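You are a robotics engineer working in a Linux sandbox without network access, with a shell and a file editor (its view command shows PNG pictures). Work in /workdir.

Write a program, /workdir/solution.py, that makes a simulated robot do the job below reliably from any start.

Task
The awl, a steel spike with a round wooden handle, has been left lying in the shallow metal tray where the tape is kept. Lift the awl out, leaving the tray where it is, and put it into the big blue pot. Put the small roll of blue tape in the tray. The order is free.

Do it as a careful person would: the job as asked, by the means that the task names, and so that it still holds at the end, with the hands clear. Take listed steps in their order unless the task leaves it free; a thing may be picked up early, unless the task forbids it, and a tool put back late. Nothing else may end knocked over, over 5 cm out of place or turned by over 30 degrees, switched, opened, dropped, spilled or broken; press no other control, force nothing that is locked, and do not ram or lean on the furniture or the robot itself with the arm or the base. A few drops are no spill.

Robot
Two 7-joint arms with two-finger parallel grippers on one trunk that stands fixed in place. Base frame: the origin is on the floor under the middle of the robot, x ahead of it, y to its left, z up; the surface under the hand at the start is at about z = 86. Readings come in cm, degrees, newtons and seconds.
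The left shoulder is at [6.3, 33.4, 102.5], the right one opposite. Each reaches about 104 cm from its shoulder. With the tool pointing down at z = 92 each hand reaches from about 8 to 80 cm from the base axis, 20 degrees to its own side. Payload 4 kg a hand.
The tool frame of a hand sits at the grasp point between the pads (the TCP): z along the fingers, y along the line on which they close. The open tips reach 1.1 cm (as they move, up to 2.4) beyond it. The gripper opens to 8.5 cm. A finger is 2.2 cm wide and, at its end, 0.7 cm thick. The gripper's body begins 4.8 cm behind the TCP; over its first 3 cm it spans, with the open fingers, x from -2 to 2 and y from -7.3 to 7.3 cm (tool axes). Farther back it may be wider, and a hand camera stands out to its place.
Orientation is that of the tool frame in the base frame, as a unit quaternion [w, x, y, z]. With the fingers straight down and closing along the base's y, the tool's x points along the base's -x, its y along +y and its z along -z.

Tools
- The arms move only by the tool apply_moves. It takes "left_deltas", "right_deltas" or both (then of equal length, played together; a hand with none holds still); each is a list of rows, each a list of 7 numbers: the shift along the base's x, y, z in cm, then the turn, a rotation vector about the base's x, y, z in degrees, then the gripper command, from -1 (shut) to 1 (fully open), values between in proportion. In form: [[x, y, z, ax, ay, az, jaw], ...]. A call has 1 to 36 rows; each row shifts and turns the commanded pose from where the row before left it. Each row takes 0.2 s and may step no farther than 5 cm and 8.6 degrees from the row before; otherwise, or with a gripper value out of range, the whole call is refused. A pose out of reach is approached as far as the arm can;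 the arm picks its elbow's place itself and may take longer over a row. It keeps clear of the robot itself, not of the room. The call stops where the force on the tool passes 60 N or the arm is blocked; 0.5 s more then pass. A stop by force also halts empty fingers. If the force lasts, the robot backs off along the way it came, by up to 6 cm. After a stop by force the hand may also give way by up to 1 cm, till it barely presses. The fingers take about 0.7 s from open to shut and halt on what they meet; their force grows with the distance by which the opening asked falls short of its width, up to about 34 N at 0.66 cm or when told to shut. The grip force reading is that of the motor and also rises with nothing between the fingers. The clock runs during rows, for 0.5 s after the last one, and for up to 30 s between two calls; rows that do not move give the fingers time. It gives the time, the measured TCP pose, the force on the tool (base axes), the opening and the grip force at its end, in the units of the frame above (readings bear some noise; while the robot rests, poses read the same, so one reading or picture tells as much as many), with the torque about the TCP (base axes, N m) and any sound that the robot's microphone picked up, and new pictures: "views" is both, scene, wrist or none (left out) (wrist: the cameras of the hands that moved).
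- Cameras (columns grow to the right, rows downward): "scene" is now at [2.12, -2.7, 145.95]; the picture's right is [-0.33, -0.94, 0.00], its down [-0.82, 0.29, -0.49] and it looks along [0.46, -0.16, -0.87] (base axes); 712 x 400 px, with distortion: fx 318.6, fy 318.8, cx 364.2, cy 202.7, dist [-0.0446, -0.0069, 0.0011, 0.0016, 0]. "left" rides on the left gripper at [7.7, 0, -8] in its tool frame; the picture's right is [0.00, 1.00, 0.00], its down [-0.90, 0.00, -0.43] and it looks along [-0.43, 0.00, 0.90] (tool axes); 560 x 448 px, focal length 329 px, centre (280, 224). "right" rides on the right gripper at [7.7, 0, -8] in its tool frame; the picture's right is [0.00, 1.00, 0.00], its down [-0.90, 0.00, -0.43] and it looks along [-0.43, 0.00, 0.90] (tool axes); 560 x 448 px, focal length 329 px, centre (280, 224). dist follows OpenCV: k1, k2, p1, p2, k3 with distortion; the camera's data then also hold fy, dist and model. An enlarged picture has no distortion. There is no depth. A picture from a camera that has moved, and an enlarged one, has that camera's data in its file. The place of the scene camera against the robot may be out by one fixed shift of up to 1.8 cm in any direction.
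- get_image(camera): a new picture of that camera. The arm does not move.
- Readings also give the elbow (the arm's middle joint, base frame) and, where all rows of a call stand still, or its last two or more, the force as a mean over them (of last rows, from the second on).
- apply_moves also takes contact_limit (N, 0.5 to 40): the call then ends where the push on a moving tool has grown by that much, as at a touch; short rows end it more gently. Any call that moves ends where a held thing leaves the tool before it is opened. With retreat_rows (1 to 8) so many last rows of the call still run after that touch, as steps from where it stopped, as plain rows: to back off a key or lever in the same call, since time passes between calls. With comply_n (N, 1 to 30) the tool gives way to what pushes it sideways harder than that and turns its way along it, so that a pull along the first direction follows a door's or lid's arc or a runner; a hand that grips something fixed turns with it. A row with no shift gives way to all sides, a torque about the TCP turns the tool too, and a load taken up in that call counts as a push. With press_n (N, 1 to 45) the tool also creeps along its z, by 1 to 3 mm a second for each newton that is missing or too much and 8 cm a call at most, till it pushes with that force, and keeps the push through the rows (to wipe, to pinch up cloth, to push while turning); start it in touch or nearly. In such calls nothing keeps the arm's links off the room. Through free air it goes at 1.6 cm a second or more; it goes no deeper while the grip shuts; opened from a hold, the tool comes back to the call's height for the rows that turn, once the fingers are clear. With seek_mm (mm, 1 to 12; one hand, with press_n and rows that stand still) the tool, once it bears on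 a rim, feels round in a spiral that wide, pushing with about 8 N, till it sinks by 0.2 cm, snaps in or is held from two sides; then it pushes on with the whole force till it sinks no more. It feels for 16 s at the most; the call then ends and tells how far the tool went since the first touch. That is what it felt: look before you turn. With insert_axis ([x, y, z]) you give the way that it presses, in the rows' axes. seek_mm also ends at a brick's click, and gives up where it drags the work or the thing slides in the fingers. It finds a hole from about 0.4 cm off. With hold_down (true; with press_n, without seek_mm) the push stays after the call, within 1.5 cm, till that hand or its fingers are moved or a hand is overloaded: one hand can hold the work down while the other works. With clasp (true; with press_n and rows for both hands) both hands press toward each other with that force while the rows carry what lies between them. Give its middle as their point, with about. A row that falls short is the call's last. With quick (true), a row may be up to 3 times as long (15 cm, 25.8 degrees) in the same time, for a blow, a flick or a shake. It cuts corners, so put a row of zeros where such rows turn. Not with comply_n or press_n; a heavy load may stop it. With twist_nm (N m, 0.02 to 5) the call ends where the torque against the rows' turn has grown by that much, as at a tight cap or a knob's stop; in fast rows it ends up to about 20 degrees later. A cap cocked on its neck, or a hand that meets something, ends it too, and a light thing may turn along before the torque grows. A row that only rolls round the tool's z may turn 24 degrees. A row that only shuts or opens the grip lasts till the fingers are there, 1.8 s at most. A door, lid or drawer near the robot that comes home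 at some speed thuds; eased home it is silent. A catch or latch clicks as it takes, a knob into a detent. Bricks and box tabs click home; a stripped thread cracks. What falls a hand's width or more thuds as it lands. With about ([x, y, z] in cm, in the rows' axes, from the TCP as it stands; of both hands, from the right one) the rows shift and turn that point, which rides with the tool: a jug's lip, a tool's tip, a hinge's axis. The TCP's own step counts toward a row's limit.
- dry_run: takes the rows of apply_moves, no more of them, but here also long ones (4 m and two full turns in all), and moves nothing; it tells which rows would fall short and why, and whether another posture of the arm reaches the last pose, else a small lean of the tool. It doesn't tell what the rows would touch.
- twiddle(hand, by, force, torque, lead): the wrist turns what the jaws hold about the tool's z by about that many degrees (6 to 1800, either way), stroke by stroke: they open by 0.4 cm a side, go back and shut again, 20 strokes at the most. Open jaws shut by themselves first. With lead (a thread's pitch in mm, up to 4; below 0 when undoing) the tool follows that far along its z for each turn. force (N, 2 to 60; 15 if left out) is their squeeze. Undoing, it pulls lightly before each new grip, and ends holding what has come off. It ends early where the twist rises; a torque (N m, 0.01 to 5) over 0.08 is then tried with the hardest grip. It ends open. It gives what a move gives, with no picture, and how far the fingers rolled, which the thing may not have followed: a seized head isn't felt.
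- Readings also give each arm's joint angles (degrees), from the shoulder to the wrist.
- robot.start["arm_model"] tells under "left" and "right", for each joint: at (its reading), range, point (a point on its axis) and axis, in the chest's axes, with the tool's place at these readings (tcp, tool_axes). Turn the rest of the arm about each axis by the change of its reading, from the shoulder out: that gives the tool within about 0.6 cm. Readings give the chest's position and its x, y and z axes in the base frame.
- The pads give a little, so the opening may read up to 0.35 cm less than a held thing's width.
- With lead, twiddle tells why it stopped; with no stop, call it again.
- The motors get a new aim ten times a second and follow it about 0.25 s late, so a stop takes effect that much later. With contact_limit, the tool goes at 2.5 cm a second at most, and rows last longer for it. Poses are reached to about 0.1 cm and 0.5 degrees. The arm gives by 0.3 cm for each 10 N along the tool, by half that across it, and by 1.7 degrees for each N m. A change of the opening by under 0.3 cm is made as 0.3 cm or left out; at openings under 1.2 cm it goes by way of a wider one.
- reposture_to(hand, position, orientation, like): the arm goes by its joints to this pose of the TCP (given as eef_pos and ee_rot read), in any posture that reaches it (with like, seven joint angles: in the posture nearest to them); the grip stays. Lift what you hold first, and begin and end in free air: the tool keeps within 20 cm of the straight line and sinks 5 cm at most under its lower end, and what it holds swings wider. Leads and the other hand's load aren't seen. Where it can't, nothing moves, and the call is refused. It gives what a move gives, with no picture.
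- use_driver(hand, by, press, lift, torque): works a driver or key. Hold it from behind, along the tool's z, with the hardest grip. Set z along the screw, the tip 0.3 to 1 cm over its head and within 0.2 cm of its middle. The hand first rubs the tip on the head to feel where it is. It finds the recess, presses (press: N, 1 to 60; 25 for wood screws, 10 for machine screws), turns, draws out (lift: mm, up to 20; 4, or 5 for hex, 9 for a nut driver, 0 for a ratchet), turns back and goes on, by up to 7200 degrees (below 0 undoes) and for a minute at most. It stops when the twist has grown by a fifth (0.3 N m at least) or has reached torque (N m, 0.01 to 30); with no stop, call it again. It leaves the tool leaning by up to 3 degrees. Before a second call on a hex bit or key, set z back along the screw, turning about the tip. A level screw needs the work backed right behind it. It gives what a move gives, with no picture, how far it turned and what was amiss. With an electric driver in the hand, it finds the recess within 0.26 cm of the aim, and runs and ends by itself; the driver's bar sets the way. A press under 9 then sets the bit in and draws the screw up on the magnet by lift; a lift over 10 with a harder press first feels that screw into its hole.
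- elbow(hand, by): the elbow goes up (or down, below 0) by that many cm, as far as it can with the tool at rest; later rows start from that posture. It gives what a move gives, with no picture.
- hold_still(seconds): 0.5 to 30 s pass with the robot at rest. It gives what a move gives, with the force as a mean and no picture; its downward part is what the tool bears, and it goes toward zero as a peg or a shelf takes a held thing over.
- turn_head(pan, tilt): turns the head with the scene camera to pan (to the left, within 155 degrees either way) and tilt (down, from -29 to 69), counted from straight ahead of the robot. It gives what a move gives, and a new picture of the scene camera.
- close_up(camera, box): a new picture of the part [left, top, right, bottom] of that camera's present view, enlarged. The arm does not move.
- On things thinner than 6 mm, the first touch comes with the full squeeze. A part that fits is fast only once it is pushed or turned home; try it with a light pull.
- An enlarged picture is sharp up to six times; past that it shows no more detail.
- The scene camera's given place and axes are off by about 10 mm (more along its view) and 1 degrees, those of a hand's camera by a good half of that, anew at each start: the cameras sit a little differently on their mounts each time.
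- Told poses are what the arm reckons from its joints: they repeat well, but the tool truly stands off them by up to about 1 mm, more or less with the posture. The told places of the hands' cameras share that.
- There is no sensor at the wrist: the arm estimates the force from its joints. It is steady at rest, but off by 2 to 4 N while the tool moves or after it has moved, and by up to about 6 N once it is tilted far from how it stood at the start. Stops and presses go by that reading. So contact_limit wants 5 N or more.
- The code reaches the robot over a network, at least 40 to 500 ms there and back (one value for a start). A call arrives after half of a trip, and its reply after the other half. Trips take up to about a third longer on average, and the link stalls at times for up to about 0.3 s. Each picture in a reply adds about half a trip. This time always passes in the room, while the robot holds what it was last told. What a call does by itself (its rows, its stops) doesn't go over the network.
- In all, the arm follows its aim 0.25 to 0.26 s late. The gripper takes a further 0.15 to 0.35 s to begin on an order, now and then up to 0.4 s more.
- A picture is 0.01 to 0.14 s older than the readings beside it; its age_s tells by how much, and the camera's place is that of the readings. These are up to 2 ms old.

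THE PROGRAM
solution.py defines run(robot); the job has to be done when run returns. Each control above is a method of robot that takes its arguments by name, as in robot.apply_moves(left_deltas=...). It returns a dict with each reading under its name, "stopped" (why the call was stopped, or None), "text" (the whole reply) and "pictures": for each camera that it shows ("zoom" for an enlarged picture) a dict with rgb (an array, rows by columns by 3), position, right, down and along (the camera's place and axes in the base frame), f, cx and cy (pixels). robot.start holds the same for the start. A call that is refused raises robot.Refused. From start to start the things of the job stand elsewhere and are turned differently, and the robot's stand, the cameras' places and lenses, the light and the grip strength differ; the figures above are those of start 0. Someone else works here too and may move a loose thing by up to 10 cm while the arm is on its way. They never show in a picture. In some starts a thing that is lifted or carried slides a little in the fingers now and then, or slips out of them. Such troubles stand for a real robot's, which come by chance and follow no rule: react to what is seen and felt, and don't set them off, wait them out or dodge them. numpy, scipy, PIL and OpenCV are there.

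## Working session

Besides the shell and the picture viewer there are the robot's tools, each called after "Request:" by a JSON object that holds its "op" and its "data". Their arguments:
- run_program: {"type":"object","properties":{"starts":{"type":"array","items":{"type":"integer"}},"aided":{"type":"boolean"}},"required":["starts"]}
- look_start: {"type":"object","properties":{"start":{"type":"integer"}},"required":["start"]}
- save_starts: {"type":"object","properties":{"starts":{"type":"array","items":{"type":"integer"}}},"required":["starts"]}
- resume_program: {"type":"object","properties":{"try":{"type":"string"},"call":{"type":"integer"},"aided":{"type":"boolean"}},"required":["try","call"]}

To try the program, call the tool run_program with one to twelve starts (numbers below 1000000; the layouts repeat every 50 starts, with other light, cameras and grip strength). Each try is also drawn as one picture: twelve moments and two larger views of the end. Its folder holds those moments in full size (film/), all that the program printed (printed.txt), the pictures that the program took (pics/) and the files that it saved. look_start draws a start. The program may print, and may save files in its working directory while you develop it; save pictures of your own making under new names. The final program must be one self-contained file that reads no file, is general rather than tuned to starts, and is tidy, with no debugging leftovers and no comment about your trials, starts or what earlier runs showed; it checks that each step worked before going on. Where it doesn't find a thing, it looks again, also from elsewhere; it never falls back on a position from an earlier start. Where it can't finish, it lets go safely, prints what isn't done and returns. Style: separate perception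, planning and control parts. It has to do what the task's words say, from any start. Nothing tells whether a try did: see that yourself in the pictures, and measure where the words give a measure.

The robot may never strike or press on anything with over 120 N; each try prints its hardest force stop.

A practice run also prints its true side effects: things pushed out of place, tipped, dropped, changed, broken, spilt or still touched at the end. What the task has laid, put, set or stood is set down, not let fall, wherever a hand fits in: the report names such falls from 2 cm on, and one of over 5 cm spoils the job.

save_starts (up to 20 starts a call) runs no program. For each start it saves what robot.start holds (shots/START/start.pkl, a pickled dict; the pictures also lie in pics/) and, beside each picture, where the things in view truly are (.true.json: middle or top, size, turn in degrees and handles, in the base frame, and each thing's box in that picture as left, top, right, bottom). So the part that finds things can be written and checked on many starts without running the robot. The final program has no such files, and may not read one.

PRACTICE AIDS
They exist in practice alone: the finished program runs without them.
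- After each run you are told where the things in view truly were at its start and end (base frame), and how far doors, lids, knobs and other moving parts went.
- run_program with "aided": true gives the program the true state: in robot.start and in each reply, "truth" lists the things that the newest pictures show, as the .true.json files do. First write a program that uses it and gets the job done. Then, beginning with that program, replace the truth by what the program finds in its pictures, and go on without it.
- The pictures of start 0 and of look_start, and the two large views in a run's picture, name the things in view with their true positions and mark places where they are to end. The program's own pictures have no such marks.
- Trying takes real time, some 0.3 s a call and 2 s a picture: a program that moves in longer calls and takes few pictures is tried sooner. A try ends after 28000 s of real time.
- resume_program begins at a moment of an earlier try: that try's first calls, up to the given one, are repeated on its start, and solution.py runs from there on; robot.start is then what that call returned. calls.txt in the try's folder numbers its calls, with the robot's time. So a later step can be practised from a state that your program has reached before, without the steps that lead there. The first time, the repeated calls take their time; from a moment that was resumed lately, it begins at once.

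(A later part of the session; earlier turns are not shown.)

View /workdir/dev/t.png

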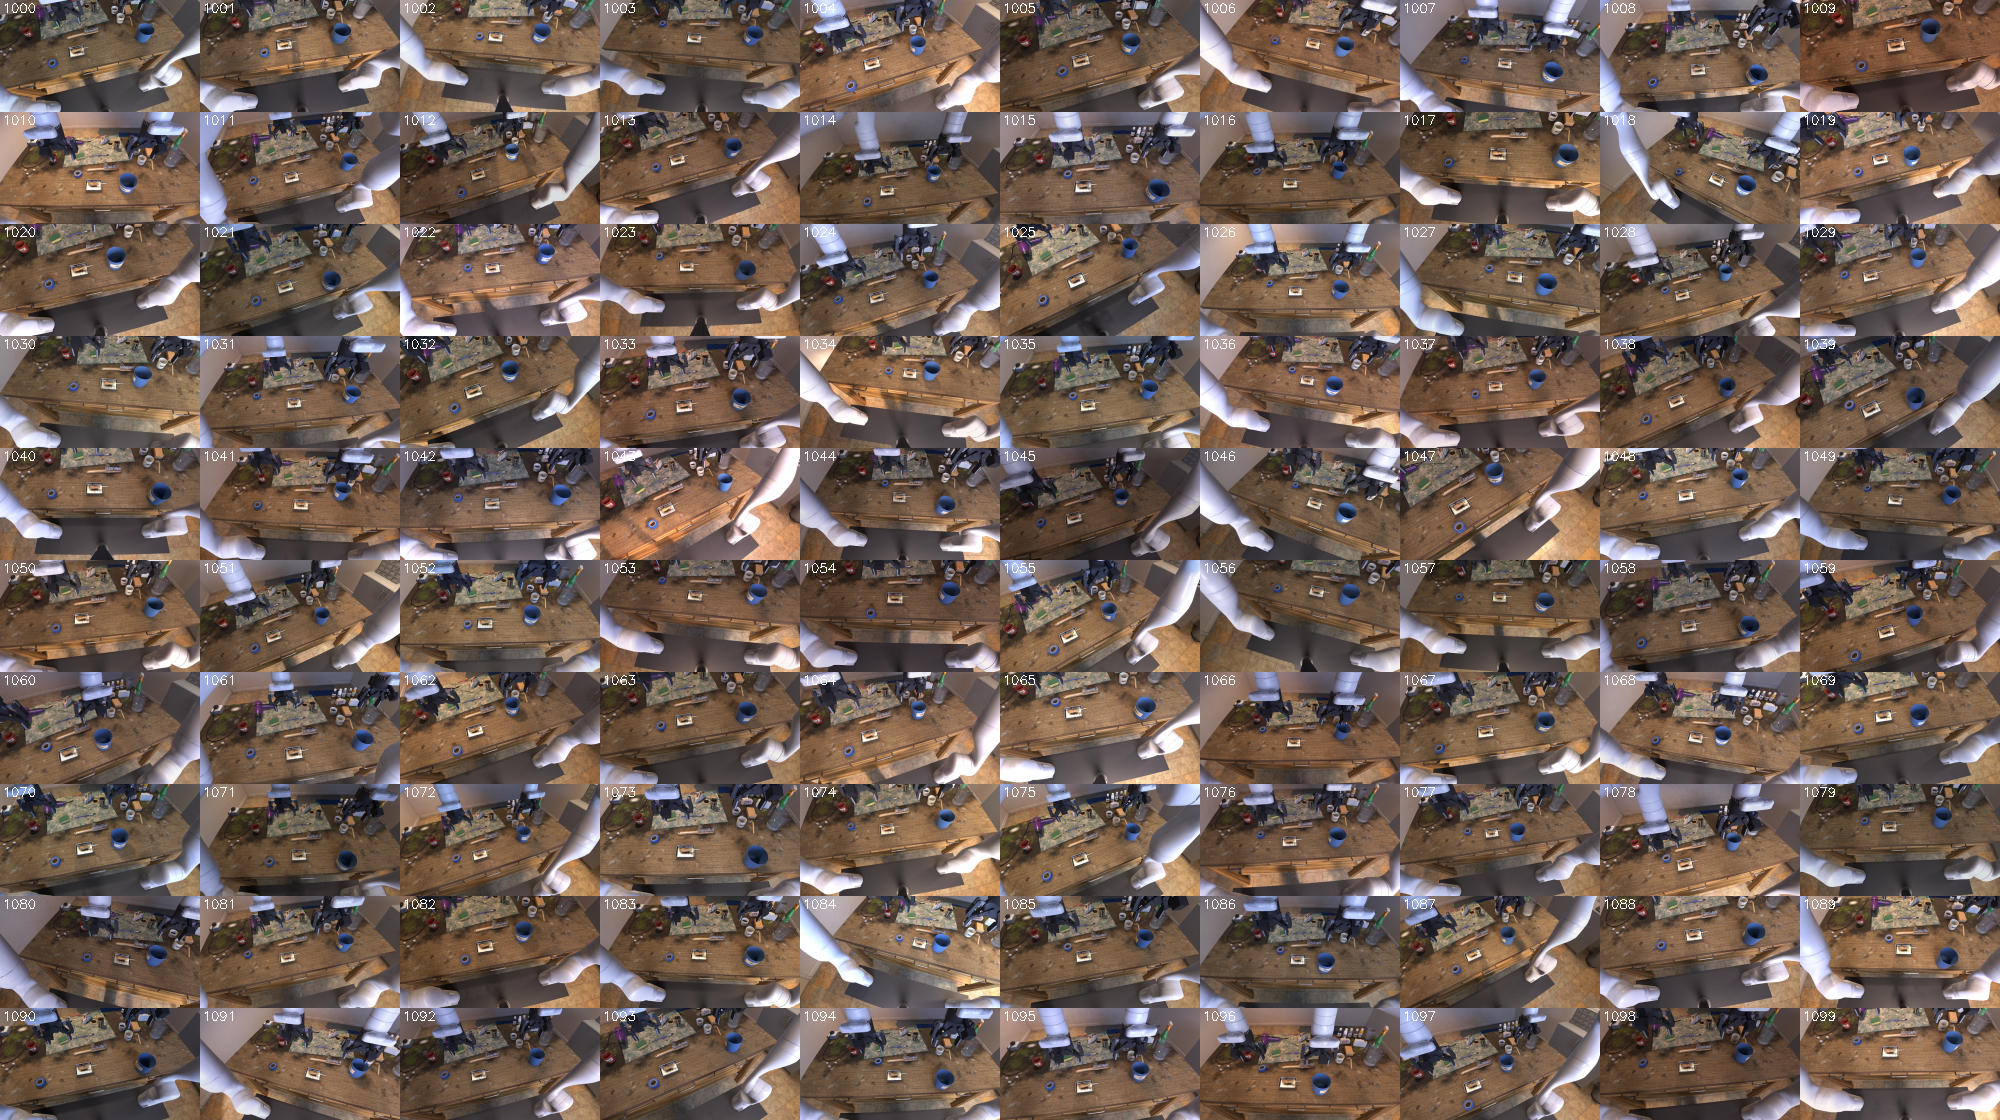

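```bash
cd /workdir && ls && cat dev/build.sh && wc -l src/*.py solution.py && diff <(cat solution.py) dev/solution_20of20.py && echo same; diff -r src src_v5
```

```text
dev
pics
runs
shots
solution.py
src
src_v0
src_v1
src_v2
src_v3
src_v4
src_v5
start0
#!/bin/sh
cd /workdir; cat src/[a-e]_*.py "$@" > solution.py; python3 -m py_compile solution.py && rm -rf __pycache__ && wc -l solution.py
   174 src/a_common.py
   514 src/b_perception.py
   263 src/c_planning.py
   171 src/d_control.py
   291 src/e_job.py
  1411 solution.py
  2824 total
same
diff -r src/b_perception.py src_v5/b_perception.py
510,513c510,511
<         tilt = min(angle_between(UP, tape.R[:, 2]), angle_between(-UP, tape.R[:, 2]))
<         if self.over_tray(tape.p, -TAPE_RADIUS - 2.0 * TRAY_WALL):  # too far from the rim to lean on it
<             return tilt < 30.0
<         return bool(tilt < 10.0 and self.over_tray(tape.p, 0.3 - TAPE_RADIUS)
---
>         flat = abs(tape.R[2, 2]) > np.cos(np.radians(10.0))
>         return bool(flat and self.over_tray(tape.p, 0.3 - TAPE_RADIUS)
```

```bash
cd /workdir && cat src/a_common.py && cat dev/hook.py && cat dev/sum.py
```

```text
"""Lift the awl out of the tray, stand it in the blue pot, and lay the blue tape in the tray.

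Parts: geometry and models, perception, planning, control, and the job itself.
Lengths are in cm and angles in degrees, in the robot's base frame unless said otherwise.
"""
from collections import namedtuple
from copy import copy
from functools import lru_cache
from itertools import combinations, product

import cv2
import numpy as np
from scipy.optimize import least_squares
from scipy.spatial import ConvexHull
from scipy.spatial.transform import Rotation

# ======================================================================================
# Geometry and models
# ======================================================================================

UP = np.array([0.0, 0.0, 1.0])
TOOL_DOWN = np.diag([-1.0, 1.0, -1.0])
NOMINAL_BENCH_Z = 86.0
WORKSPACE = ((10.0, 78.0), (-66.0, 66.0))

POT_RADIUS, POT_FOOT_RADIUS, POT_HEIGHT, POT_WALL, POT_FLOOR = 5.78, 5.08, 10.0, 0.35, 0.6
TRAY_HALF, TRAY_CORNER, TRAY_HEIGHT, TRAY_WALL, TRAY_FLOOR = (6.0, 4.25), 1.45, 2.2, 0.3, 0.4
TAPE_RADIUS, TAPE_CORE_RADIUS, TAPE_HEIGHT = 3.1, 2.05, 1.9
# The awl's frame sits where its handle is gripped; x runs along the awl to the point.
AWL_POINT, AWL_FERRULE, AWL_BUTT, AWL_RADIUS = 10.8, 4.9, -2.6, 1.3
AWL_HANDLE = ((AWL_FERRULE, 0.68), (3.8, 0.68), (0.25, AWL_RADIUS), (-1.8, 1.19), (AWL_BUTT, 0.6))  # x, radius
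AWL_SPIKE = ((AWL_POINT, 0.03), (8.0, 0.16), (AWL_FERRULE + 0.01, 0.2))
FULL_OPENING = 8.5


def unit(v):
    return np.asarray(v, float) / np.linalg.norm(v)


def wrap(angle):
    return (angle + 180.0) % 360.0 - 180.0


def azimuth(v):
    return float(np.degrees(np.arctan2(v[1], v[0])))


def heading(angle):
    return np.array([np.cos(np.radians(angle)), np.sin(np.radians(angle)), 0.0])


def angle_between(a, b):
    return float(np.degrees(np.arctan2(np.linalg.norm(np.cross(a, b)), np.dot(a, b))))


def turn(rotation_vector):
    return Rotation.from_rotvec(rotation_vector, degrees=True).as_matrix()


def turn_vector(matrix):
    return Rotation.from_matrix(matrix).as_rotvec(degrees=True)


def swing(a, b):
    """The shortest rotation vector that takes direction a to direction b."""
    axis = np.cross(a, b)
    return axis / max(np.linalg.norm(axis), 1e-9) * angle_between(a, b)


def flat_distance(a, b):
    return float(np.linalg.norm((a - b)[:2]))


class Pose(namedtuple("Pose", "p R")):
    """A place p and a rotation matrix R."""

    def apply(self, points):
        return np.asarray(points, float) @ self.R.T + self.p

    def local(self, points):
        return (np.asarray(points, float) - self.p) @ self.R

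    def then(self, inner):
        return Pose(self.apply(inner.p), self.R @ inner.R)

    def inverse(self):
        return Pose(-self.p @ self.R, self.R.T)

    def shifted(self, shift):
        return Pose(self.p + shift, self.R)

    def is_near(self, other, distance, angle):
        return np.linalg.norm(self.p - other.p) < distance and np.linalg.norm(turn_vector(self.R @ other.R.T)) < angle


def upright(x, y, z, yaw=0.0):
    return Pose(np.array([x, y, z], float), turn(yaw * UP))


def awl_pose(grip_point, yaw, rise):
    """The awl with its point towards azimuth yaw and raised by the angle rise."""
    return Pose(np.asarray(grip_point, float), turn(yaw * UP) @ turn([0.0, -rise, 0.0]))


def pointing_down(point, yaw):
    """The tool with its fingers straight down; its camera lies on the side opposite to azimuth yaw."""
    return Pose(np.asarray(point, float), turn(yaw * UP) @ TOOL_DOWN)


def lean_and_yaw(tool):
    """Split the tool's orientation into a yaw about the vertical and, after it, a lean (a rotation vector)."""
    lean = swing(-UP, tool.R[:, 2])
    return lean, azimuth(-(turn(-lean) @ tool.R)[:, 0])


def ring(radius, z, count=72):
    a = np.linspace(0.0, 2.0 * np.pi, count, endpoint=False)
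    return np.column_stack([radius * np.cos(a), radius * np.sin(a), np.full(count, z)])


def tray_ring(grow=0.0):
    points = ring(TRAY_CORNER + grow, TRAY_HEIGHT - 0.1, 40) @ turn(4.5 * UP).T
    points[:, :2] += np.sign(points[:, :2]) * (np.array(TRAY_HALF) - TRAY_CORNER)
    return points


def densely(loop, spacing=0.3):
    """Points all along a closed polygon."""
    return np.vstack([np.linspace(a, b, int(np.linalg.norm(b - a) / spacing) + 1, endpoint=False)
                      for a, b in zip(loop, np.roll(loop, -1, axis=0))])


POT_POINTS = np.vstack([ring(POT_RADIUS, POT_HEIGHT), ring(POT_FOOT_RADIUS, 0.1)])
TAPE_POINTS = np.vstack([ring(TAPE_RADIUS, z * TAPE_HEIGHT) for z in (-0.5, 0.5)])
HANDLE_POINTS, WOOD_POINTS, FERRULE_POINTS, SPIKE_POINTS = (
    np.vstack([ring(r, x, 36)[:, [2, 0, 1]] for x, r in profile])
    for profile in (AWL_HANDLE, AWL_HANDLE[1:], AWL_HANDLE[:2], AWL_SPIKE))
SPIKE_AXIS = np.outer(np.linspace(AWL_FERRULE + 0.4, AWL_POINT, 16), [1.0, 0.0, 0.0])
SURFACES = {
    "pot": np.vstack([ring(r - inset, z) for r, z in np.linspace((POT_FOOT_RADIUS, 0.0), (POT_RADIUS, POT_HEIGHT), 9)
                      for inset in (0.0, POT_WALL)]),
    "tray": np.vstack([densely(tray_ring(grow)) * [1.0, 1.0, share]
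                       for grow, share in ((0.0, 1.05), (-TRAY_WALL, 1.05), (0.0, 0.5), (-TRAY_WALL - 0.15, 0.5))]),
    "tape": np.vstack([TAPE_POINTS, TAPE_POINTS * [0.65, 0.65, 1.0]]),
    "awl": np.vstack([HANDLE_POINTS[::2], SPIKE_AXIS]),
}


def awl_width(x):
    """The width of the awl between pads that are centred x along it."""
    return 2.0 * float(np.interp(np.clip(0.25, x - 1.0, x + 1.0), *zip(*(AWL_SPIKE + AWL_HANDLE)[::-1])))


def finger_reach(opening):
    """How far the finger tips stand out beyond the grasp point."""
    return float(np.interp(opening, [0.0, 2.6, 3.6, 6.2, 7.3, 8.5], [2.4, 2.3, 2.25, 1.8, 1.45, 1.05]))


@lru_cache(maxsize=64)
def hand_parts(opening):
    """The hand as ten convex solids in the tool frame, eight corners each; the first six are the fingers."""
    def solid(*ends):
        return np.array([(x, y, z) for z, xs, ys in ends for x in xs for y in ys])

    def block(zs, xs, ys):
        return solid((zs[0], xs, ys), (zs[1], xs, ys))

    w, tip = opening / 2.0, finger_reach(opening)
    finger = [block((tip, tip - 0.6), (-1.1, 1.1), (w, w + 0.7)),
              block((tip - 0.6, tip - 4.2), (-1.1, 1.1), (w, w + 1.3)),
              solid((tip - 4.2, (-1.4, 1.4), (w, w + 3.0)), (-7.8, (-2.0, 2.0), (0.6, 6.3 + 0.24 * w)))]
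    body = [block((-4.7, -8.0), (-2.0, 2.0), (-4.4, 4.4)), block((-8.0, -34.0), (-5.5, 3.8), (-3.9, 3.9)),
            block((-8.0, -12.5), (3.8, 9.8), (-1.5, 1.5)), block((-12.5, -18.0), (3.8, 8.0), (-4.7, 4.7))]
    return np.array(finger + [part * [1.0, -1.0, 1.0] for part in finger] + body)


# ---- development hook ----
import pickle, sys, traceback, time as _time
_LOG, _NOTES = [], []
def _note(*a): _NOTES.append((len(_LOG), ' '.join(str(x) for x in a)))
_call = Rig.call
def _logged(self, control, **arguments):
    stack = [f.name for f in traceback.extract_stack()[:-1] if f.name not in ('run', '_run', '<module>', '<listcomp>', '<genexpr>', 'persist', 'play', '_logged', 'w')]
    k = max([i for i, n in enumerate(stack) if n in ('get_ready', 'awl_into_pot', 'tape_into_tray', 'clear_hands')] or [0])
    try: reply = _call(self, control, **arguments)
    except Setback as e: _note('REFUSED', control, e); raise
    _LOG.append(dict(control=control, args=arguments, stack=stack[k:], reply=reply, readings={k: v for k, v in self.readings.items() if k not in ('pictures', 'text', 'truth')}))
    return reply
Rig.call = _logged
def _f(p): return np.round(p, 2).tolist()
def _spy_finder(name, finder):
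    def w(views, z, expected):
        t = _time.process_time(); fit = finder(views, z, expected)
        _note('find', name, len(views), fit and (_f(fit.pose.p), 'x', _f(fit.pose.R[:, 2 if name == 'tape' else 0]), 's%.2f v%.2f' % fit[1:]), '%.1fs' % (_time.process_time() - t)); return fit
    return w
for _n in list(World.FINDERS): World.FINDERS[_n] = _spy_finder(_n, World.FINDERS[_n])
_fih = find_in_hand
def find_in_hand(head, view, name, expected):
    fit = _fih(head, view, name, expected); e = fit and expected.inverse().then(fit.pose)
    _note('in hand', name, fit and (_f(fit.pose.apply([4.0 * (name == 'awl'), 0, 0])), 'shift', _f(e.p), 'turn', np.round(turn_vector(e.R)).tolist(), 's%.2f v%.2f' % fit[1:])); return fit
_cal = calibrate
def calibrate(views):
    out = _cal(views); _note('cal', round(out[0], 2), list(out[1].values())); return out
_print = print
def print(*a): _note('PRINT', *a); _print(*a)
_Job = Job
class Job(_Job):
    def __init__(self, robot): super().__init__(robot); globals()['_JOB'] = self
_run = run
def run(robot):
    try: _run(robot)
    finally:
        pickle.dump(dict(start=robot.start, log=_LOG, notes=_NOTES, z=_JOB.rig.bench_z, cams={c: (v.mount, v.bench_colour) for c, v in _JOB.rig.cameras.items()}), open('log.pkl', 'wb'))
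import pickle,sys,glob,numpy as np
np.set_printoptions(suppress=True,precision=2,linewidth=200)
for run in sorted(sum([glob.glob(f'/workdir/runs/{a}*') for a in sys.argv[1:]],[]),key=lambda r:(r.split('_')[0],int(r.split('start')[1].split('_')[0]))):
    try: D=pickle.load(open(run+'/log.pkl','rb'))
    except Exception as e: print(run,'no log'); continue
    L=D['log']; out=[]
    for i,e in enumerate(L,1):
        r=e['reply']
        if r.get('stopped'): out.append(f"{i}:STOP({e['stack'][-2] if len(e['stack'])>1 else ''}) {r['stopped'][:50]}")
        if e['control']=='dry_run' and 'fall short' in r['text']: out.append(f'{i}:short')
        if e['control']=='reposture_to' and e['stack'][0]!='get_ready': out.append(f'{i}:reposture')
        if 'search' in e['stack'] and e['control'] in('turn_head','get_image'): out.append(f'{i}:search')
    for n,t in D['notes']:
        if t.startswith(('PRINT T','PRINT N','REFUSED')): out.append(f'{n}:{t[6:70]}')
        if t.startswith('in hand') and 'None' in t: out.append(f'{n}:{t}')
        if t.startswith('in hand') and 'None' not in t:
            sh=eval(t.split("'shift', ")[1].split(']')[0]+']'); tu=eval(t.split("'turn', ")[1].split(']')[0]+']')
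            if max(map(abs,sh))>0.45 or max(map(abs,tu))>4: out.append(f'{n}:slid {t.split()[2]} {sh} {tu}')
    sup={}
    for n,t in D['notes']:
        if t.startswith('find') and 'None' not in t:
            k=t.split()[1]; sup[k]=min(sup.get(k,9),float(t.split("'s")[1][:4]))
    print(run.split('/')[-1],len(L),'z%.2f'%D['z'],' '.join(f'{k}{v}' for k,v in sup.items()),'|','; '.join(sorted(out,key=lambda s:int(s.split(':')[0]))))
```

```bash
cd /workdir && cat src/b_perception.py
```

```text
# ======================================================================================
# Perception
# ======================================================================================

MAP_SCALE = 5.0  # pixels per cm in top-down maps
Contour = namedtuple("Contour", "points normals image contrast line", defaults=[0.0])  # line: a line's half width
Edges = namedtuple("Edges", "view contour search pixels found seen")
Fit = namedtuple("Fit", "pose support seen")  # seen: the share of the outline in view; support: of that, on edges


class Camera:
    """What has been learnt of one camera: the error of its mount and the bench's colour in it."""

    def __init__(self, doubt):
        self.spread = doubt * np.array([0.4, 0.4, 0.5, 0.7, 0.7, 0.7])
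        self.mount = np.zeros(6)
        self.bench_colour = None


class View:
    """One picture with its geometry and its colour maps; screens are the robot's parts that block the view."""

    def __init__(self, picture, camera, bench_z, screens):
        self.camera = camera
        axes = np.column_stack([picture["right"], picture["down"], picture["along"]])
        self.told = Pose(np.array(picture["position"], float), Rotation.from_matrix(axes).as_matrix())
        self.focal = np.array([picture["f"], picture.get("fy", picture["f"])])
        self.centre = np.array([picture["cx"], picture["cy"]]) - 0.5
        self.distortion = np.array(picture.get("dist", np.zeros(5)), float)
        self.rgb = cv2.GaussianBlur(np.asarray(picture["rgb"], np.float32), (0, 0), 0.7)
        self.frame = np.pad(np.ones(np.subtract(self.rgb.shape[:2], 6), np.float32), 3)
        self.clear = self.frame.copy()
        for corners in screens:
            self.hide(corners)
        if camera.bench_colour is None:
            grid = TopView(WORKSPACE, bench_z)
            colours = grid.read(self, self.rgb)[grid.read(self, self.clear) > 0.99]
            warmth = colours[:, 0] - colours[:, 2]
            camera.bench_colour = np.median(colours[warmth >= np.percentile(warmth, 60)], axis=0)
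        balanced = self.rgb / camera.bench_colour.astype(np.float32)
        red, green, blue = np.moveaxis(balanced, 2, 0)
        logs = np.log(balanced + 0.06)
        self.colours = 2.0 * logs - logs.mean(2, keepdims=True)  # hue counts double
        self.blueness = logs[..., 2] - logs[..., 0]  # 0 on the bench, 0.5 on steel, 1.4 on blue
        self.blue = (self.blueness > 0.9) & (green > 1.2 * red)
        self.steeliness = np.where(self.blue, np.float32(0.3), np.clip(self.blueness, -0.1, 0.8))
        self.greyness = -np.abs(self.blueness - 0.55)
        self.lightness = np.log((red + green + blue) / 3.0 + 0.1)
        self.slopes = np.hypot(*np.gradient(cv2.GaussianBlur(self.lightness, (0, 0), 1.5)))
        self.woodiness = np.minimum(1.2 * red - 0.7 * blue - 0.5, 0.55) - np.minimum(self.blueness, 0.9)

    @property
    def eye(self):
        return self.told.then(Pose(self.camera.mount[:3], turn(self.camera.mount[3:])))

    def project(self, points):
        local = self.eye.local(points)
        xy = np.clip(local[..., :2] / np.maximum(local[..., 2:], 1e-3), -1.8, 1.8)
        if self.distortion.any():
            k1, k2, p1, p2, k3 = self.distortion
            x, y, r2 = xy[..., 0], xy[..., 1], np.minimum((xy ** 2).sum(-1), 2.5)
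            xy = xy * (1 + r2 * (k1 + r2 * (k2 + r2 * k3)))[..., None] + np.stack(
                [2 * p1 * x * y + p2 * (r2 + 2 * x * x), p1 * (r2 + 2 * y * y) + 2 * p2 * x * y], -1)
        return xy * self.focal + self.centre

    def at_height(self, pixels, z):
        """Where the rays of these pixels meet the level z."""
        xy = (np.asarray(pixels, float).reshape(-1, 2) - self.centre) / self.focal
        if self.distortion.any():
            xy = cv2.undistortPoints(xy[:, None], np.eye(3), self.distortion)[:, 0]
        eye = self.eye
        rays = np.column_stack([xy, np.ones(len(xy))]) @ eye.R.T
        return eye.p + rays * ((z - eye.p[2]) / np.minimum(rays[:, 2:], -1e-3))

    def region(self, points, margin=0):
        """The mask of the pixels that a convex thing covers."""
        mask = np.zeros(self.clear.shape, np.uint8)
        hull = cv2.convexHull(np.round(self.project(points)).astype(np.int32))
        cv2.fillConvexPoly(mask, hull, 1)
        if margin:
            cv2.polylines(mask, [hull], True, 1, 2 * margin)
        return mask > 0

    def hide(self, points):
        """Mark what lies behind a convex thing as not to be seen."""
        self.clear[self.region(points, 4)] = 0.0

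    def unscreened(self):
        """This view with nothing hidden, for a thing that lies in front of the screens."""
        view = copy(self)
        view.clear = self.frame
        return view

    def faces(self, point):
        """Whether a point lies in the picture or within 4 cm of it."""
        local, half = self.eye.local(point), np.array(self.clear.shape[::-1]) / 2.0
        middle, reach = local[2] * (half - self.centre) / self.focal, local[2] * half / self.focal
        return local[2] > 4.0 and bool(np.all(np.abs(local[:2] - middle) < reach + 4.0))

    def scale_at(self, point):
        return self.focal[0] / np.linalg.norm(point - self.eye.p)


def sample(image, pixels):
    return cv2.remap(image, pixels.astype(np.float32), None, cv2.INTER_LINEAR)


class TopView:
    """A level grid over the bench; rows run along x and columns along y."""

    def __init__(self, bounds, z):
        xs, ys = (np.arange(low, high, 1.0 / MAP_SCALE) for low, high in bounds)
        self.points = np.stack([*np.meshgrid(xs, ys, indexing="ij"), np.full((len(xs), len(ys)), z)], -1)

    def read(self, view, image):
        blur = 0.4 * view.scale_at(np.array([*view.eye.p[:2], self.points[0, 0, 2]])) / MAP_SCALE
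        return sample(cv2.GaussianBlur(image, (0, 0), blur), view.project(self.points))


def around(point, reach):
    return (point[0] - reach, point[0] + reach), (point[1] - reach, point[1] + reach)


def in_workspace(point):
    return all(low <= value <= high for value, (low, high) in zip(point, WORKSPACE))


# ---- Calibration of the hand cameras on the grain of the bench ------------------------

def bench_matches(views, bench_z, search):
    """Pixels that show the same spot of bare bench in two views, for each pair of views."""
    grid, half, step = TopView(WORKSPACE, bench_z), 11, 10
    reach = int(search * MAP_SCALE)
    maps = []
    for view in views:
        grey = np.log(grid.read(view, view.rgb.sum(2)) + 20.0)
        bare = grid.read(view, view.clear * (view.blueness < 0.45)) > 0.9
        usable = cv2.erode(bare.astype(np.uint8), np.ones((2 * half + 5,) * 2, np.uint8)) > 0
        maps.append((cv2.GaussianBlur(grey, (0, 0), 0.8) - cv2.GaussianBlur(grey, (0, 0), 4.0), usable))
    matches, edge = [], half + reach
    for i, j in combinations(range(len(views)), 2):
        (first, usable_first), (second, usable_second) = maps[i], maps[j]
        here, there = [], []
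        for r, c in np.argwhere((usable_first & usable_second)[edge:-edge:step, edge:-edge:step]) * step + edge:
            score = cv2.matchTemplate(second[r - edge:r + edge + 1, c - edge:c + edge + 1],
                                      first[r - half:r + half + 1, c - half:c + half + 1], cv2.TM_CCOEFF_NORMED)
            a, b = np.unravel_index(score.argmax(), score.shape)
            if score[a, b] > 0.65 and 0 < min(a, b) and max(a, b) < 2 * reach:
                peak = a + peak_offset(*score[a - 1:a + 2, b]), b + peak_offset(*score[a, b - 1:b + 2])
                here.append(grid.points[r, c])
                there.append(grid.points[r, c] + np.append(np.subtract(peak, reach), 0.0) / MAP_SCALE)
        if here:
            matches.append((views[i], views[i].project(here), views[j], views[j].project(there)))
    return matches


def peak_offset(before, top, after):
    return np.clip(0.5 * (before - after) / np.minimum(before - 2.0 * top + after, -1e-6), -0.5, 0.5)


def calibrate(views):
    """Correct the cameras' mounts so that their views of the bench agree.

    Gives the bench's height and, for each camera, how many spots agree with another view.
    """
    cameras = list(dict.fromkeys(view.camera for view in views))
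    spread = np.concatenate([camera.spread for camera in cameras] + [[0.15]])
    values = np.zeros(len(spread))

    def gaps(values):
        for k, camera in enumerate(cameras):
            camera.mount = values[6 * k:6 * k + 6].copy()
        z = NOMINAL_BENCH_Z + values[-1]
        return [(a.at_height(pa, z) - b.at_height(pb, z))[:, :2] for a, pa, b, pb in matches]

    for search, tolerance in ((5.0, 0.5), (1.0, 0.1)):
        matches = bench_matches(views, NOMINAL_BENCH_Z + values[-1], search)
        values = least_squares(lambda v: np.concatenate([gap.ravel() / tolerance for gap in gaps(v)] + [v / spread]),
                               values, loss="cauchy", x_scale=spread).x
    agreeing = dict.fromkeys(cameras, 0)
    for gap, (a, _, b, _) in zip(gaps(values), matches):
        for camera in {a.camera, b.camera}:
            agreeing[camera] += int((np.linalg.norm(gap, axis=1) < 0.15).sum())
    return NOMINAL_BENCH_Z + values[-1], agreeing


# ---- Fitting a thing's outline to the edges in a picture --------------------------------

def outline(view, pose, points, count=80):
    """Evenly spaced points of a convex thing's outline (in its own frame), with their outward normals."""
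    pixels = view.project(pose.apply(points))
    order = cv2.convexHull(pixels.astype(np.float32), returnPoints=False)[:, 0]
    order = np.append(order, order[0])
    sides = np.diff(pixels[order], axis=0)
    lengths = np.maximum(np.linalg.norm(sides, axis=1), 1e-6)
    ends = np.cumsum(lengths)
    along = (np.arange(count) + 0.5) / count * ends[-1]
    k = np.searchsorted(ends, along)
    share = ((ends[k] - along) / lengths[k])[:, None]
    normals = sides[k][:, ::-1] * [1.0, -1.0] / lengths[k, None]
    return share * points[order[k]] + (1.0 - share) * points[order[k + 1]], normals


def uncovered(view, pose, contour, *pieces):
    """The part of a contour that these convex pieces of the same thing leave in view."""
    hulls = [cv2.convexHull(view.project(pose.apply(piece)).astype(np.float32)) for piece in pieces]
    keep = [all(cv2.pointPolygonTest(hull, pixel, False) < 0 for hull in hulls)
            for pixel in view.project(pose.apply(contour.points)).tolist()]
    return contour._replace(points=contour.points[keep], normals=contour.normals[keep])


def find_edges(view, pose, contour, reach):
    """Search across a contour for the fall in its image (in a colour image: any change) or for a line's ridge."""
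    def fall(a, b):
        return np.linalg.norm(a - b, axis=2) if a.ndim == 3 else a - b

    pixels = view.project(pose.apply(contour.points))
    scale = min(view.scale_at(pose.p), 60.0)
    search, gap = max(3, round(reach * scale)), 2 + int((contour.line or 0.05) * scale)
    offsets = np.arange(-search - gap - 1, search + gap + 2)
    tracks = pixels[:, None] + offsets[:, None] * contour.normals[:, None]
    values, clear = sample(contour.image, tracks), sample(view.clear, tracks) > 0.99
    inner, middle, outer = values[:, :-2 * gap], values[:, gap:-gap], values[:, 2 * gap:]
    strength = fall(middle, np.maximum(inner, outer)) if contour.line else fall(inner, outer)
    clear = clear[:, :-2 * gap] & clear[:, 2 * gap:]
    offsets = offsets[gap:-gap]
    peaks = (strength[:, 1:-1] >= strength[:, :-2]) & (strength[:, 1:-1] >= strength[:, 2:]) & clear[:, 1:-1]
    merit = peaks * np.minimum(strength[:, 1:-1], 4.0 * contour.contrast) / (1.0 + (offsets[1:-1] / search) ** 2)
    rows, best = np.arange(len(pixels)), merit.argmax(1) + 1
    shift = offsets[best] + peak_offset(*(strength[rows, best + k] for k in (-1, 0, 1)))
    found = (merit.max(1) > 0) & (strength[rows, best] > contour.contrast)
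    return Edges(view, contour, search, pixels + shift[:, None] * contour.normals, found, clear[:, search + 1])


def fit_outline(views, contours_of, place, spread, reach):
    """Refine the pose place(0) until its contours lie on edges in all the views that show it.

    spread is how far each of place's arguments is expected to go, reach how far off (cm) the edges may be.
    """
    spread = np.array(spread, float)
    values = np.zeros(len(spread))
    views = [view for view in views if view.faces(place(values).p)]
    if not views:
        return Fit(place(values), 0.0, 0.0)

    def misses(values):
        pose = place(values)
        return np.concatenate([((e.view.project(pose.apply(e.contour.points)) - e.pixels) * e.contour.normals).sum(1)
                               for e in edges])

    def per_point(value_of):
        return np.concatenate([np.broadcast_to(value_of(e), len(e.pixels)) for e in edges])

    for share in (1.0, 0.7, 0.45, 0.25, 0.12, 0.0):
        pose = place(values)
        edges = [find_edges(view, pose, contour, share * reach)
                 for view in views for contour in contours_of(view, pose)]
        found, search = per_point(lambda e: e.found), per_point(lambda e: e.search)
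        for _ in range(3):
            miss = misses(values)
            slopes = np.column_stack([(misses(values + step) - miss) / 0.01 for step in 0.01 * np.diag(spread)])
            weight = 0.25 * found / (1.0 + (miss / (0.3 * search)) ** 2)
            values = values - spread * np.linalg.solve(slopes.T @ (weight[:, None] * slopes) + np.eye(len(spread)),
                                                       slopes.T @ (weight * miss) + values / spread)
    seen = per_point(lambda e: e.seen)
    agree = found & seen & (np.abs(misses(values)) < per_point(lambda e: 1.2 + 0.06 * e.view.scale_at(pose.p)))
    best_seen = max(seen[per_point(lambda e: e.view is view)].mean() for view in views)
    return Fit(place(values), agree.sum() / max(seen.sum(), 1), best_seen)


def best_fit(fits, support, seen):
    fits = [fit for fit in fits if fit.support >= support and fit.seen >= seen and in_workspace(fit.pose.p)]
    return max(fits, key=lambda fit: fit.support * fit.seen ** 0.25, default=None)


def box(x0, x1, y0, y1):
    return np.array([(x0, y0), (x1, y0), (x1, y1), (x0, y1)])


def sweep(grid, layers, yaws, count):
    """The best few (point, yaw, score) for a pattern on a top view.

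    Each layer is (map, plus, minus, full): the map's mean over the polygon plus should exceed that over
    the rest of the polygon minus by full. The layers' scores are multiplied.
    """
    size = int(12.0 * MAP_SCALE)

    def cover(polygon, yaw):
        corners = (np.array(polygon) @ turn(yaw * UP)[:2, :2].T)[:, ::-1] * MAP_SCALE + size
        kernel = np.zeros((2 * size + 1,) * 2, np.uint8)
        return cv2.fillPoly(kernel, [np.round(corners * 16).astype(np.int32)], 1, shift=4) > 0

    scores = np.ones((len(yaws), *grid.points.shape[:2]), np.float32)
    for (k, yaw), (image, plus, minus, full) in product(enumerate(yaws), layers):
        inside = cover(plus, yaw)
        outside = cover(minus, yaw) & ~inside
        kernel = (inside / inside.sum() - outside / outside.sum()).astype(np.float32)
        scores[k] *= np.maximum(cv2.filter2D(image, -1, kernel) / full, 0.02)
    top, hits = scores.max(0), []
    for _ in range(count):
        r, c = np.unravel_index(top.argmax(), top.shape)
        hits.append((grid.points[r, c], yaws[scores[:, r, c].argmax()], float(top[r, c])))
        top[np.linalg.norm(grid.points - grid.points[r, c], axis=2) < 2.5] = 0.0
    return hits


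# ---- The four things ---------------------------------------------------------------------

def blue_patches(views, height, least_area, most_area):
    """The middles of the blue patches whose size (cm^2) suits a thing at this height."""
    middles = []
    for view in views:
        mask = cv2.morphologyEx((view.blue & (view.clear > 0)).astype(np.uint8), cv2.MORPH_OPEN, np.ones((2, 2)))
        for border in cv2.findContours(mask, cv2.RETR_EXTERNAL, cv2.CHAIN_APPROX_SIMPLE)[0]:
            moments = cv2.moments(cv2.convexHull(border))
            if moments["m00"] > 30:
                middle = view.at_height(np.array([moments["m10"], moments["m01"]]) / moments["m00"], height)[0]
                if in_workspace(middle) and least_area < moments["m00"] / view.scale_at(middle) ** 2 < most_area:
                    middles.append((view, middle))
    return middles


def is_blue(views, points, share):
    masks = [(view, view.region(points) & (view.clear > 0)) for view in views if view.faces(points.mean(0))]
    return sum(view.blue[mask].sum() for view, mask in masks) > share * sum(mask.sum() for _, mask in masks)


def pot_contours(view, pose):
    return [Contour(*outline(view, pose, POT_POINTS, 120), view.blueness, 0.25)]


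def find_pot(views, bench_z, expected):
    guesses = [middle for _, middle in blue_patches(views, bench_z + 0.6 * POT_HEIGHT, 25.0, 600.0)]
    fits = [fit_outline(views, pot_contours, lambda v: upright(*(guess[:2] + v), bench_z), (3.0, 3.0), 3.0)
            for guess in guesses + ([expected.p] if expected else [])]
    return best_fit([fit for fit in fits if is_blue(views, fit.pose.apply(POT_POINTS), 0.5)], 0.6, 0.25)


def wood_in_pot(view, pot):
    """The area (cm^2) of wood that shows in the pot's mouth."""
    mouth = pot.apply(ring(POT_RADIUS - 0.6, POT_HEIGHT))
    if not view.faces(mouth.mean(0)):
        return 0.0
    wood = view.region(mouth) & (view.clear > 0) & (view.blueness < 0.35) & (view.lightness > -1.0)
    return wood.sum() / view.scale_at(mouth.mean(0)) ** 2


def past_pot(view, pot):
    """A view in which what the pot's near wall covers is marked as not to be seen."""
    mouth = view.region(pot.apply(ring(POT_RADIUS - POT_WALL, POT_HEIGHT)))
    screened = copy(view)
    screened.clear = view.clear * (mouth | ~view.region(pot.apply(POT_POINTS)))
    return screened


def tape_contours(view, pose):
    facing = 1.0 if pose.local(view.eye.p)[2] > 0 else -1.0
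    core = ring(TAPE_CORE_RADIUS, facing * TAPE_HEIGHT / 2.0)
    return [Contour(*outline(view, pose, TAPE_POINTS), view.blueness, 0.3),
            Contour(*outline(view, pose, core, 50), -view.blueness, 0.3)]


def refit_tape(views, pose, spread, reach):
    """The tape's pose near the given one; spread is three shifts and two tilts in its own frame."""
    fit = fit_outline(views, tape_contours, lambda v: pose.then(Pose(v[:3], turn([v[3], v[4], 0.0]))), spread, reach)
    return fit if is_blue(views, fit.pose.apply(TAPE_POINTS), 0.15) else fit._replace(support=0.0)


def find_tape(views, bench_z, expected):
    """The tape lying flat or, failing that, leaning on something or standing on its edge."""
    patches = blue_patches(views, bench_z + TAPE_HEIGHT / 2.0, 8.0, 110.0)
    guesses = [upright(*middle) for _, middle in patches] + ([expected] if expected else [])
    fits = [refit_tape(views, guess, (2.0, 2.0, 0.4, 4.0, 4.0), 1.5) for guess in guesses]
    if not best_fit(fits, 0.8, 0.45):
        for (view, middle), tilt, side in product(patches, (30.0, 85.0), range(0, 360, 60)):
            centre = view.at_height(view.project(middle), bench_z + 1.0 + 2.2 * np.sin(np.radians(tilt)))[0]
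            fits.append(refit_tape(views, Pose(centre, turn(tilt * heading(side))), (2, 2, 1, 15, 15), 1.2))
    return best_fit(fits, 0.7, 0.45)


def tray_contours(view, pose):
    """The rim as a light line, and as the border of the steel where it hides the outer wall."""
    points, normals = outline(view, pose, tray_ring(), 100)
    wall = ((view.project(pose.apply(points * [0.96, 0.95, 0.0])) - view.project(pose.apply(points))) * normals).sum(1)
    bare = wall <= max(2.0, wall.min())
    return [Contour(points[bare], normals[bare], view.steeliness, 0.1),
            Contour(*outline(view, pose, tray_ring(-0.12), 70), view.lightness, 0.06, 0.12)]


def tray_candidates(view, bench_z, bounds):
    grid = TopView(bounds, bench_z + TRAY_HEIGHT)
    steel = grid.read(view, np.minimum(view.steeliness, 0.45) * view.clear)
    a, b = TRAY_HALF
    sides = [(box(1 - a, a - 1, b - 0.6, b), box(1 - a, a - 1, b + 0.8, b + 1.6)),
             (box(a - 0.6, a, 1 - b, b - 1), box(a + 0.8, a + 1.6, 1 - b, b - 1))]
    layers = [(steel, sign * inner, sign * outer, 0.3) for inner, outer in sides for sign in (1, -1)]
    hits = sweep(grid, layers, np.arange(0.0, 180.0, 7.5), 3)
    return [upright(*point[:2], bench_z, yaw) for point, yaw, score in hits if score > 0.02]


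def find_tray(views, bench_z, expected):
    def refit(pose):
        return fit_outline(views, tray_contours, lambda v: pose.then(upright(v[0], v[1], 0.0, v[2])), (1, 1, 5), 0.5)

    fits = [refit(expected)] if expected else []
    if not best_fit(fits, 0.68, 0.4):
        bounds = around(expected.p, 22.0) if expected else WORKSPACE
        fits += [refit(pose) for view in views for pose in tray_candidates(view, bench_z, bounds)]
    return best_fit(fits, 0.55, 0.4)


def awl_contours(view, pose):
    """The borders of the awl's parts as changes of colour, the handle's also as that of wood, the spike as a line."""
    def border(piece, count, *others):
        return uncovered(view, pose, Contour(*outline(view, pose, piece, count), view.colours, 0.2), *others)

    along = np.diff(view.project(pose.apply(SPIKE_AXIS[[0, -1]])), axis=0)[0] + 1e-6
    across = np.tile(unit([along[1], -along[0]]), (len(SPIKE_AXIS), 1))
    handle = [border(WOOD_POINTS, 64, FERRULE_POINTS), border(FERRULE_POINTS, 20, WOOD_POINTS)]
    spike = [border(SPIKE_POINTS, 40, FERRULE_POINTS, WOOD_POINTS),
             uncovered(view, pose, Contour(SPIKE_AXIS, across, view.greyness, 0.06, 0.25), FERRULE_POINTS, WOOD_POINTS)]
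    wood = [contour._replace(image=view.woodiness, contrast=0.15) for contour in handle]
    return [contour for contour in handle + spike + wood if len(contour.points)]


def refit_awl(views, pose, spread, reach):
    """The awl's pose near the given one; spread is three shifts in its own frame, then yaw and rise."""
    return fit_outline(views, awl_contours, lambda v: pose.then(awl_pose(v[:3], v[3], v[4])), spread, reach)


def awl_candidates(view, bench_z, bounds):
    """Places that look like a wooden handle with a steel spike."""
    grid = TopView(bounds, bench_z + AWL_RADIUS + 0.3)
    handle = [(x, r) for x, r in AWL_HANDLE] + [(x, -r) for x, r in AWL_HANDLE[::-1]]
    wood = grid.read(view, np.clip(view.woodiness, -0.3, 0.8) * view.clear)
    steel = grid.read(view, np.clip(view.blueness, -0.2, 0.7) * view.clear)
    ridge = cv2.dilate(cv2.morphologyEx(steel, cv2.MORPH_TOPHAT, np.ones((5, 5))), np.ones((3, 3)))
    spike = (AWL_FERRULE + 1.0, AWL_POINT - 0.5)
    layers = [(wood, handle, box(AWL_BUTT - 1.0, AWL_FERRULE + 1.5, -2.0, 2.0), 0.5),
              (ridge, box(*spike, -0.25, 0.25), box(*spike, -1.4, 1.4), 0.1)]
    hits = sweep(grid, layers, np.arange(0.0, 360.0, 6.0), 3)
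    return [awl_pose(point, yaw, 2.0) for point, yaw, score in hits if score > 0.15]


def find_awl(views, bench_z, expected):
    """The awl lying in the tray or on the bench, in the nearest view only: from afar its edges mislead."""
    view = min(views, key=lambda view: view.eye.p[2])

    def best_of(poses):
        return best_fit([refit_awl([view], pose, (1.0, 1.0, 0.4, 6.0, 8.0), 0.6) for pose in poses], 0.73, 0.6)

    return (expected and best_of([expected])) or best_of(awl_candidates(view, bench_z, WORKSPACE))


def roughness(views, points):
    """How strong the edges are at these points of the bench: low where it is bare."""
    values = [0.0]
    for view in views:
        if view.faces(points.mean(0)):
            scale, pixels = view.scale_at(points.mean(0)), view.project(points)[None]
            seen = sample(view.clear, pixels) > 0.99
            slopes = sample(view.slopes, pixels) * scale
            values.append(float(np.mean(slopes * seen)))
    return max(values)


def find_in_hand(head_view, hand_view, name, expected):
    """The pose of a held thing, which may have slid or pivoted between the pads."""
    def refit(slide, sag, pivot):
        guess = expected.then(Pose(np.array([slide, 0.0, -sag]), turn([0.0, pivot, 0.0])))
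        if name == "awl":
            return refit_awl([head_view, hand_view.unscreened()], guess, (0.6, 0.15, 0.3, 1.5, 8.0), 0.6)
        return refit_tape([head_view, hand_view], guess, (1.0, 0.15, 0.6, 2.0, 10.0), 0.8)

    changes = product((0.0, 1.0), (0.0, 1.2), range(-40, 61, 10))
    return best_fit([refit(0.0, 0.0, 0.0)], 0.88, 0.4) or best_fit((refit(*change) for change in changes), 0.7, 0.4)


class World:
    """Where the things of the job were last seen."""

    FINDERS = {"pot": find_pot, "tray": find_tray, "tape": find_tape, "awl": find_awl}

    def __init__(self, bench_z):
        self.bench_z = bench_z
        self.poses = dict.fromkeys(self.FINDERS)

    def observe(self, name, views):
        fit = self.FINDERS[name](views, self.bench_z, self.poses[name])
        if fit:
            self.poses[name] = fit.pose
        return fit is not None

    def sees_awl_in_pot(self, views):
        return self.observe("pot", views) and max(wood_in_pot(view, self.poses["pot"]) for view in views) > 2.0

    def over_tray(self, points, grow=0.0):
        return np.all(np.abs(self.poses["tray"].local(points)[..., :2]) < np.array(TRAY_HALF) + grow, axis=-1)

    def floor_under(self, points):
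        return self.bench_z + TRAY_FLOOR * self.over_tray(points)

    def sees_tape_in_tray(self, views):
        self.observe("tray", views)
        if not self.observe("tape", views):
            return False
        tape = self.poses["tape"]
        tilt = min(angle_between(UP, tape.R[:, 2]), angle_between(-UP, tape.R[:, 2]))
        if self.over_tray(tape.p, -TAPE_RADIUS - 2.0 * TRAY_WALL):  # too far from the rim to lean on it
            return tilt < 30.0
        return bool(tilt < 10.0 and self.over_tray(tape.p, 0.3 - TAPE_RADIUS)
                    and tape.p[2] < self.floor_under(tape.p) + TAPE_HEIGHT / 2.0 + 0.7)
```

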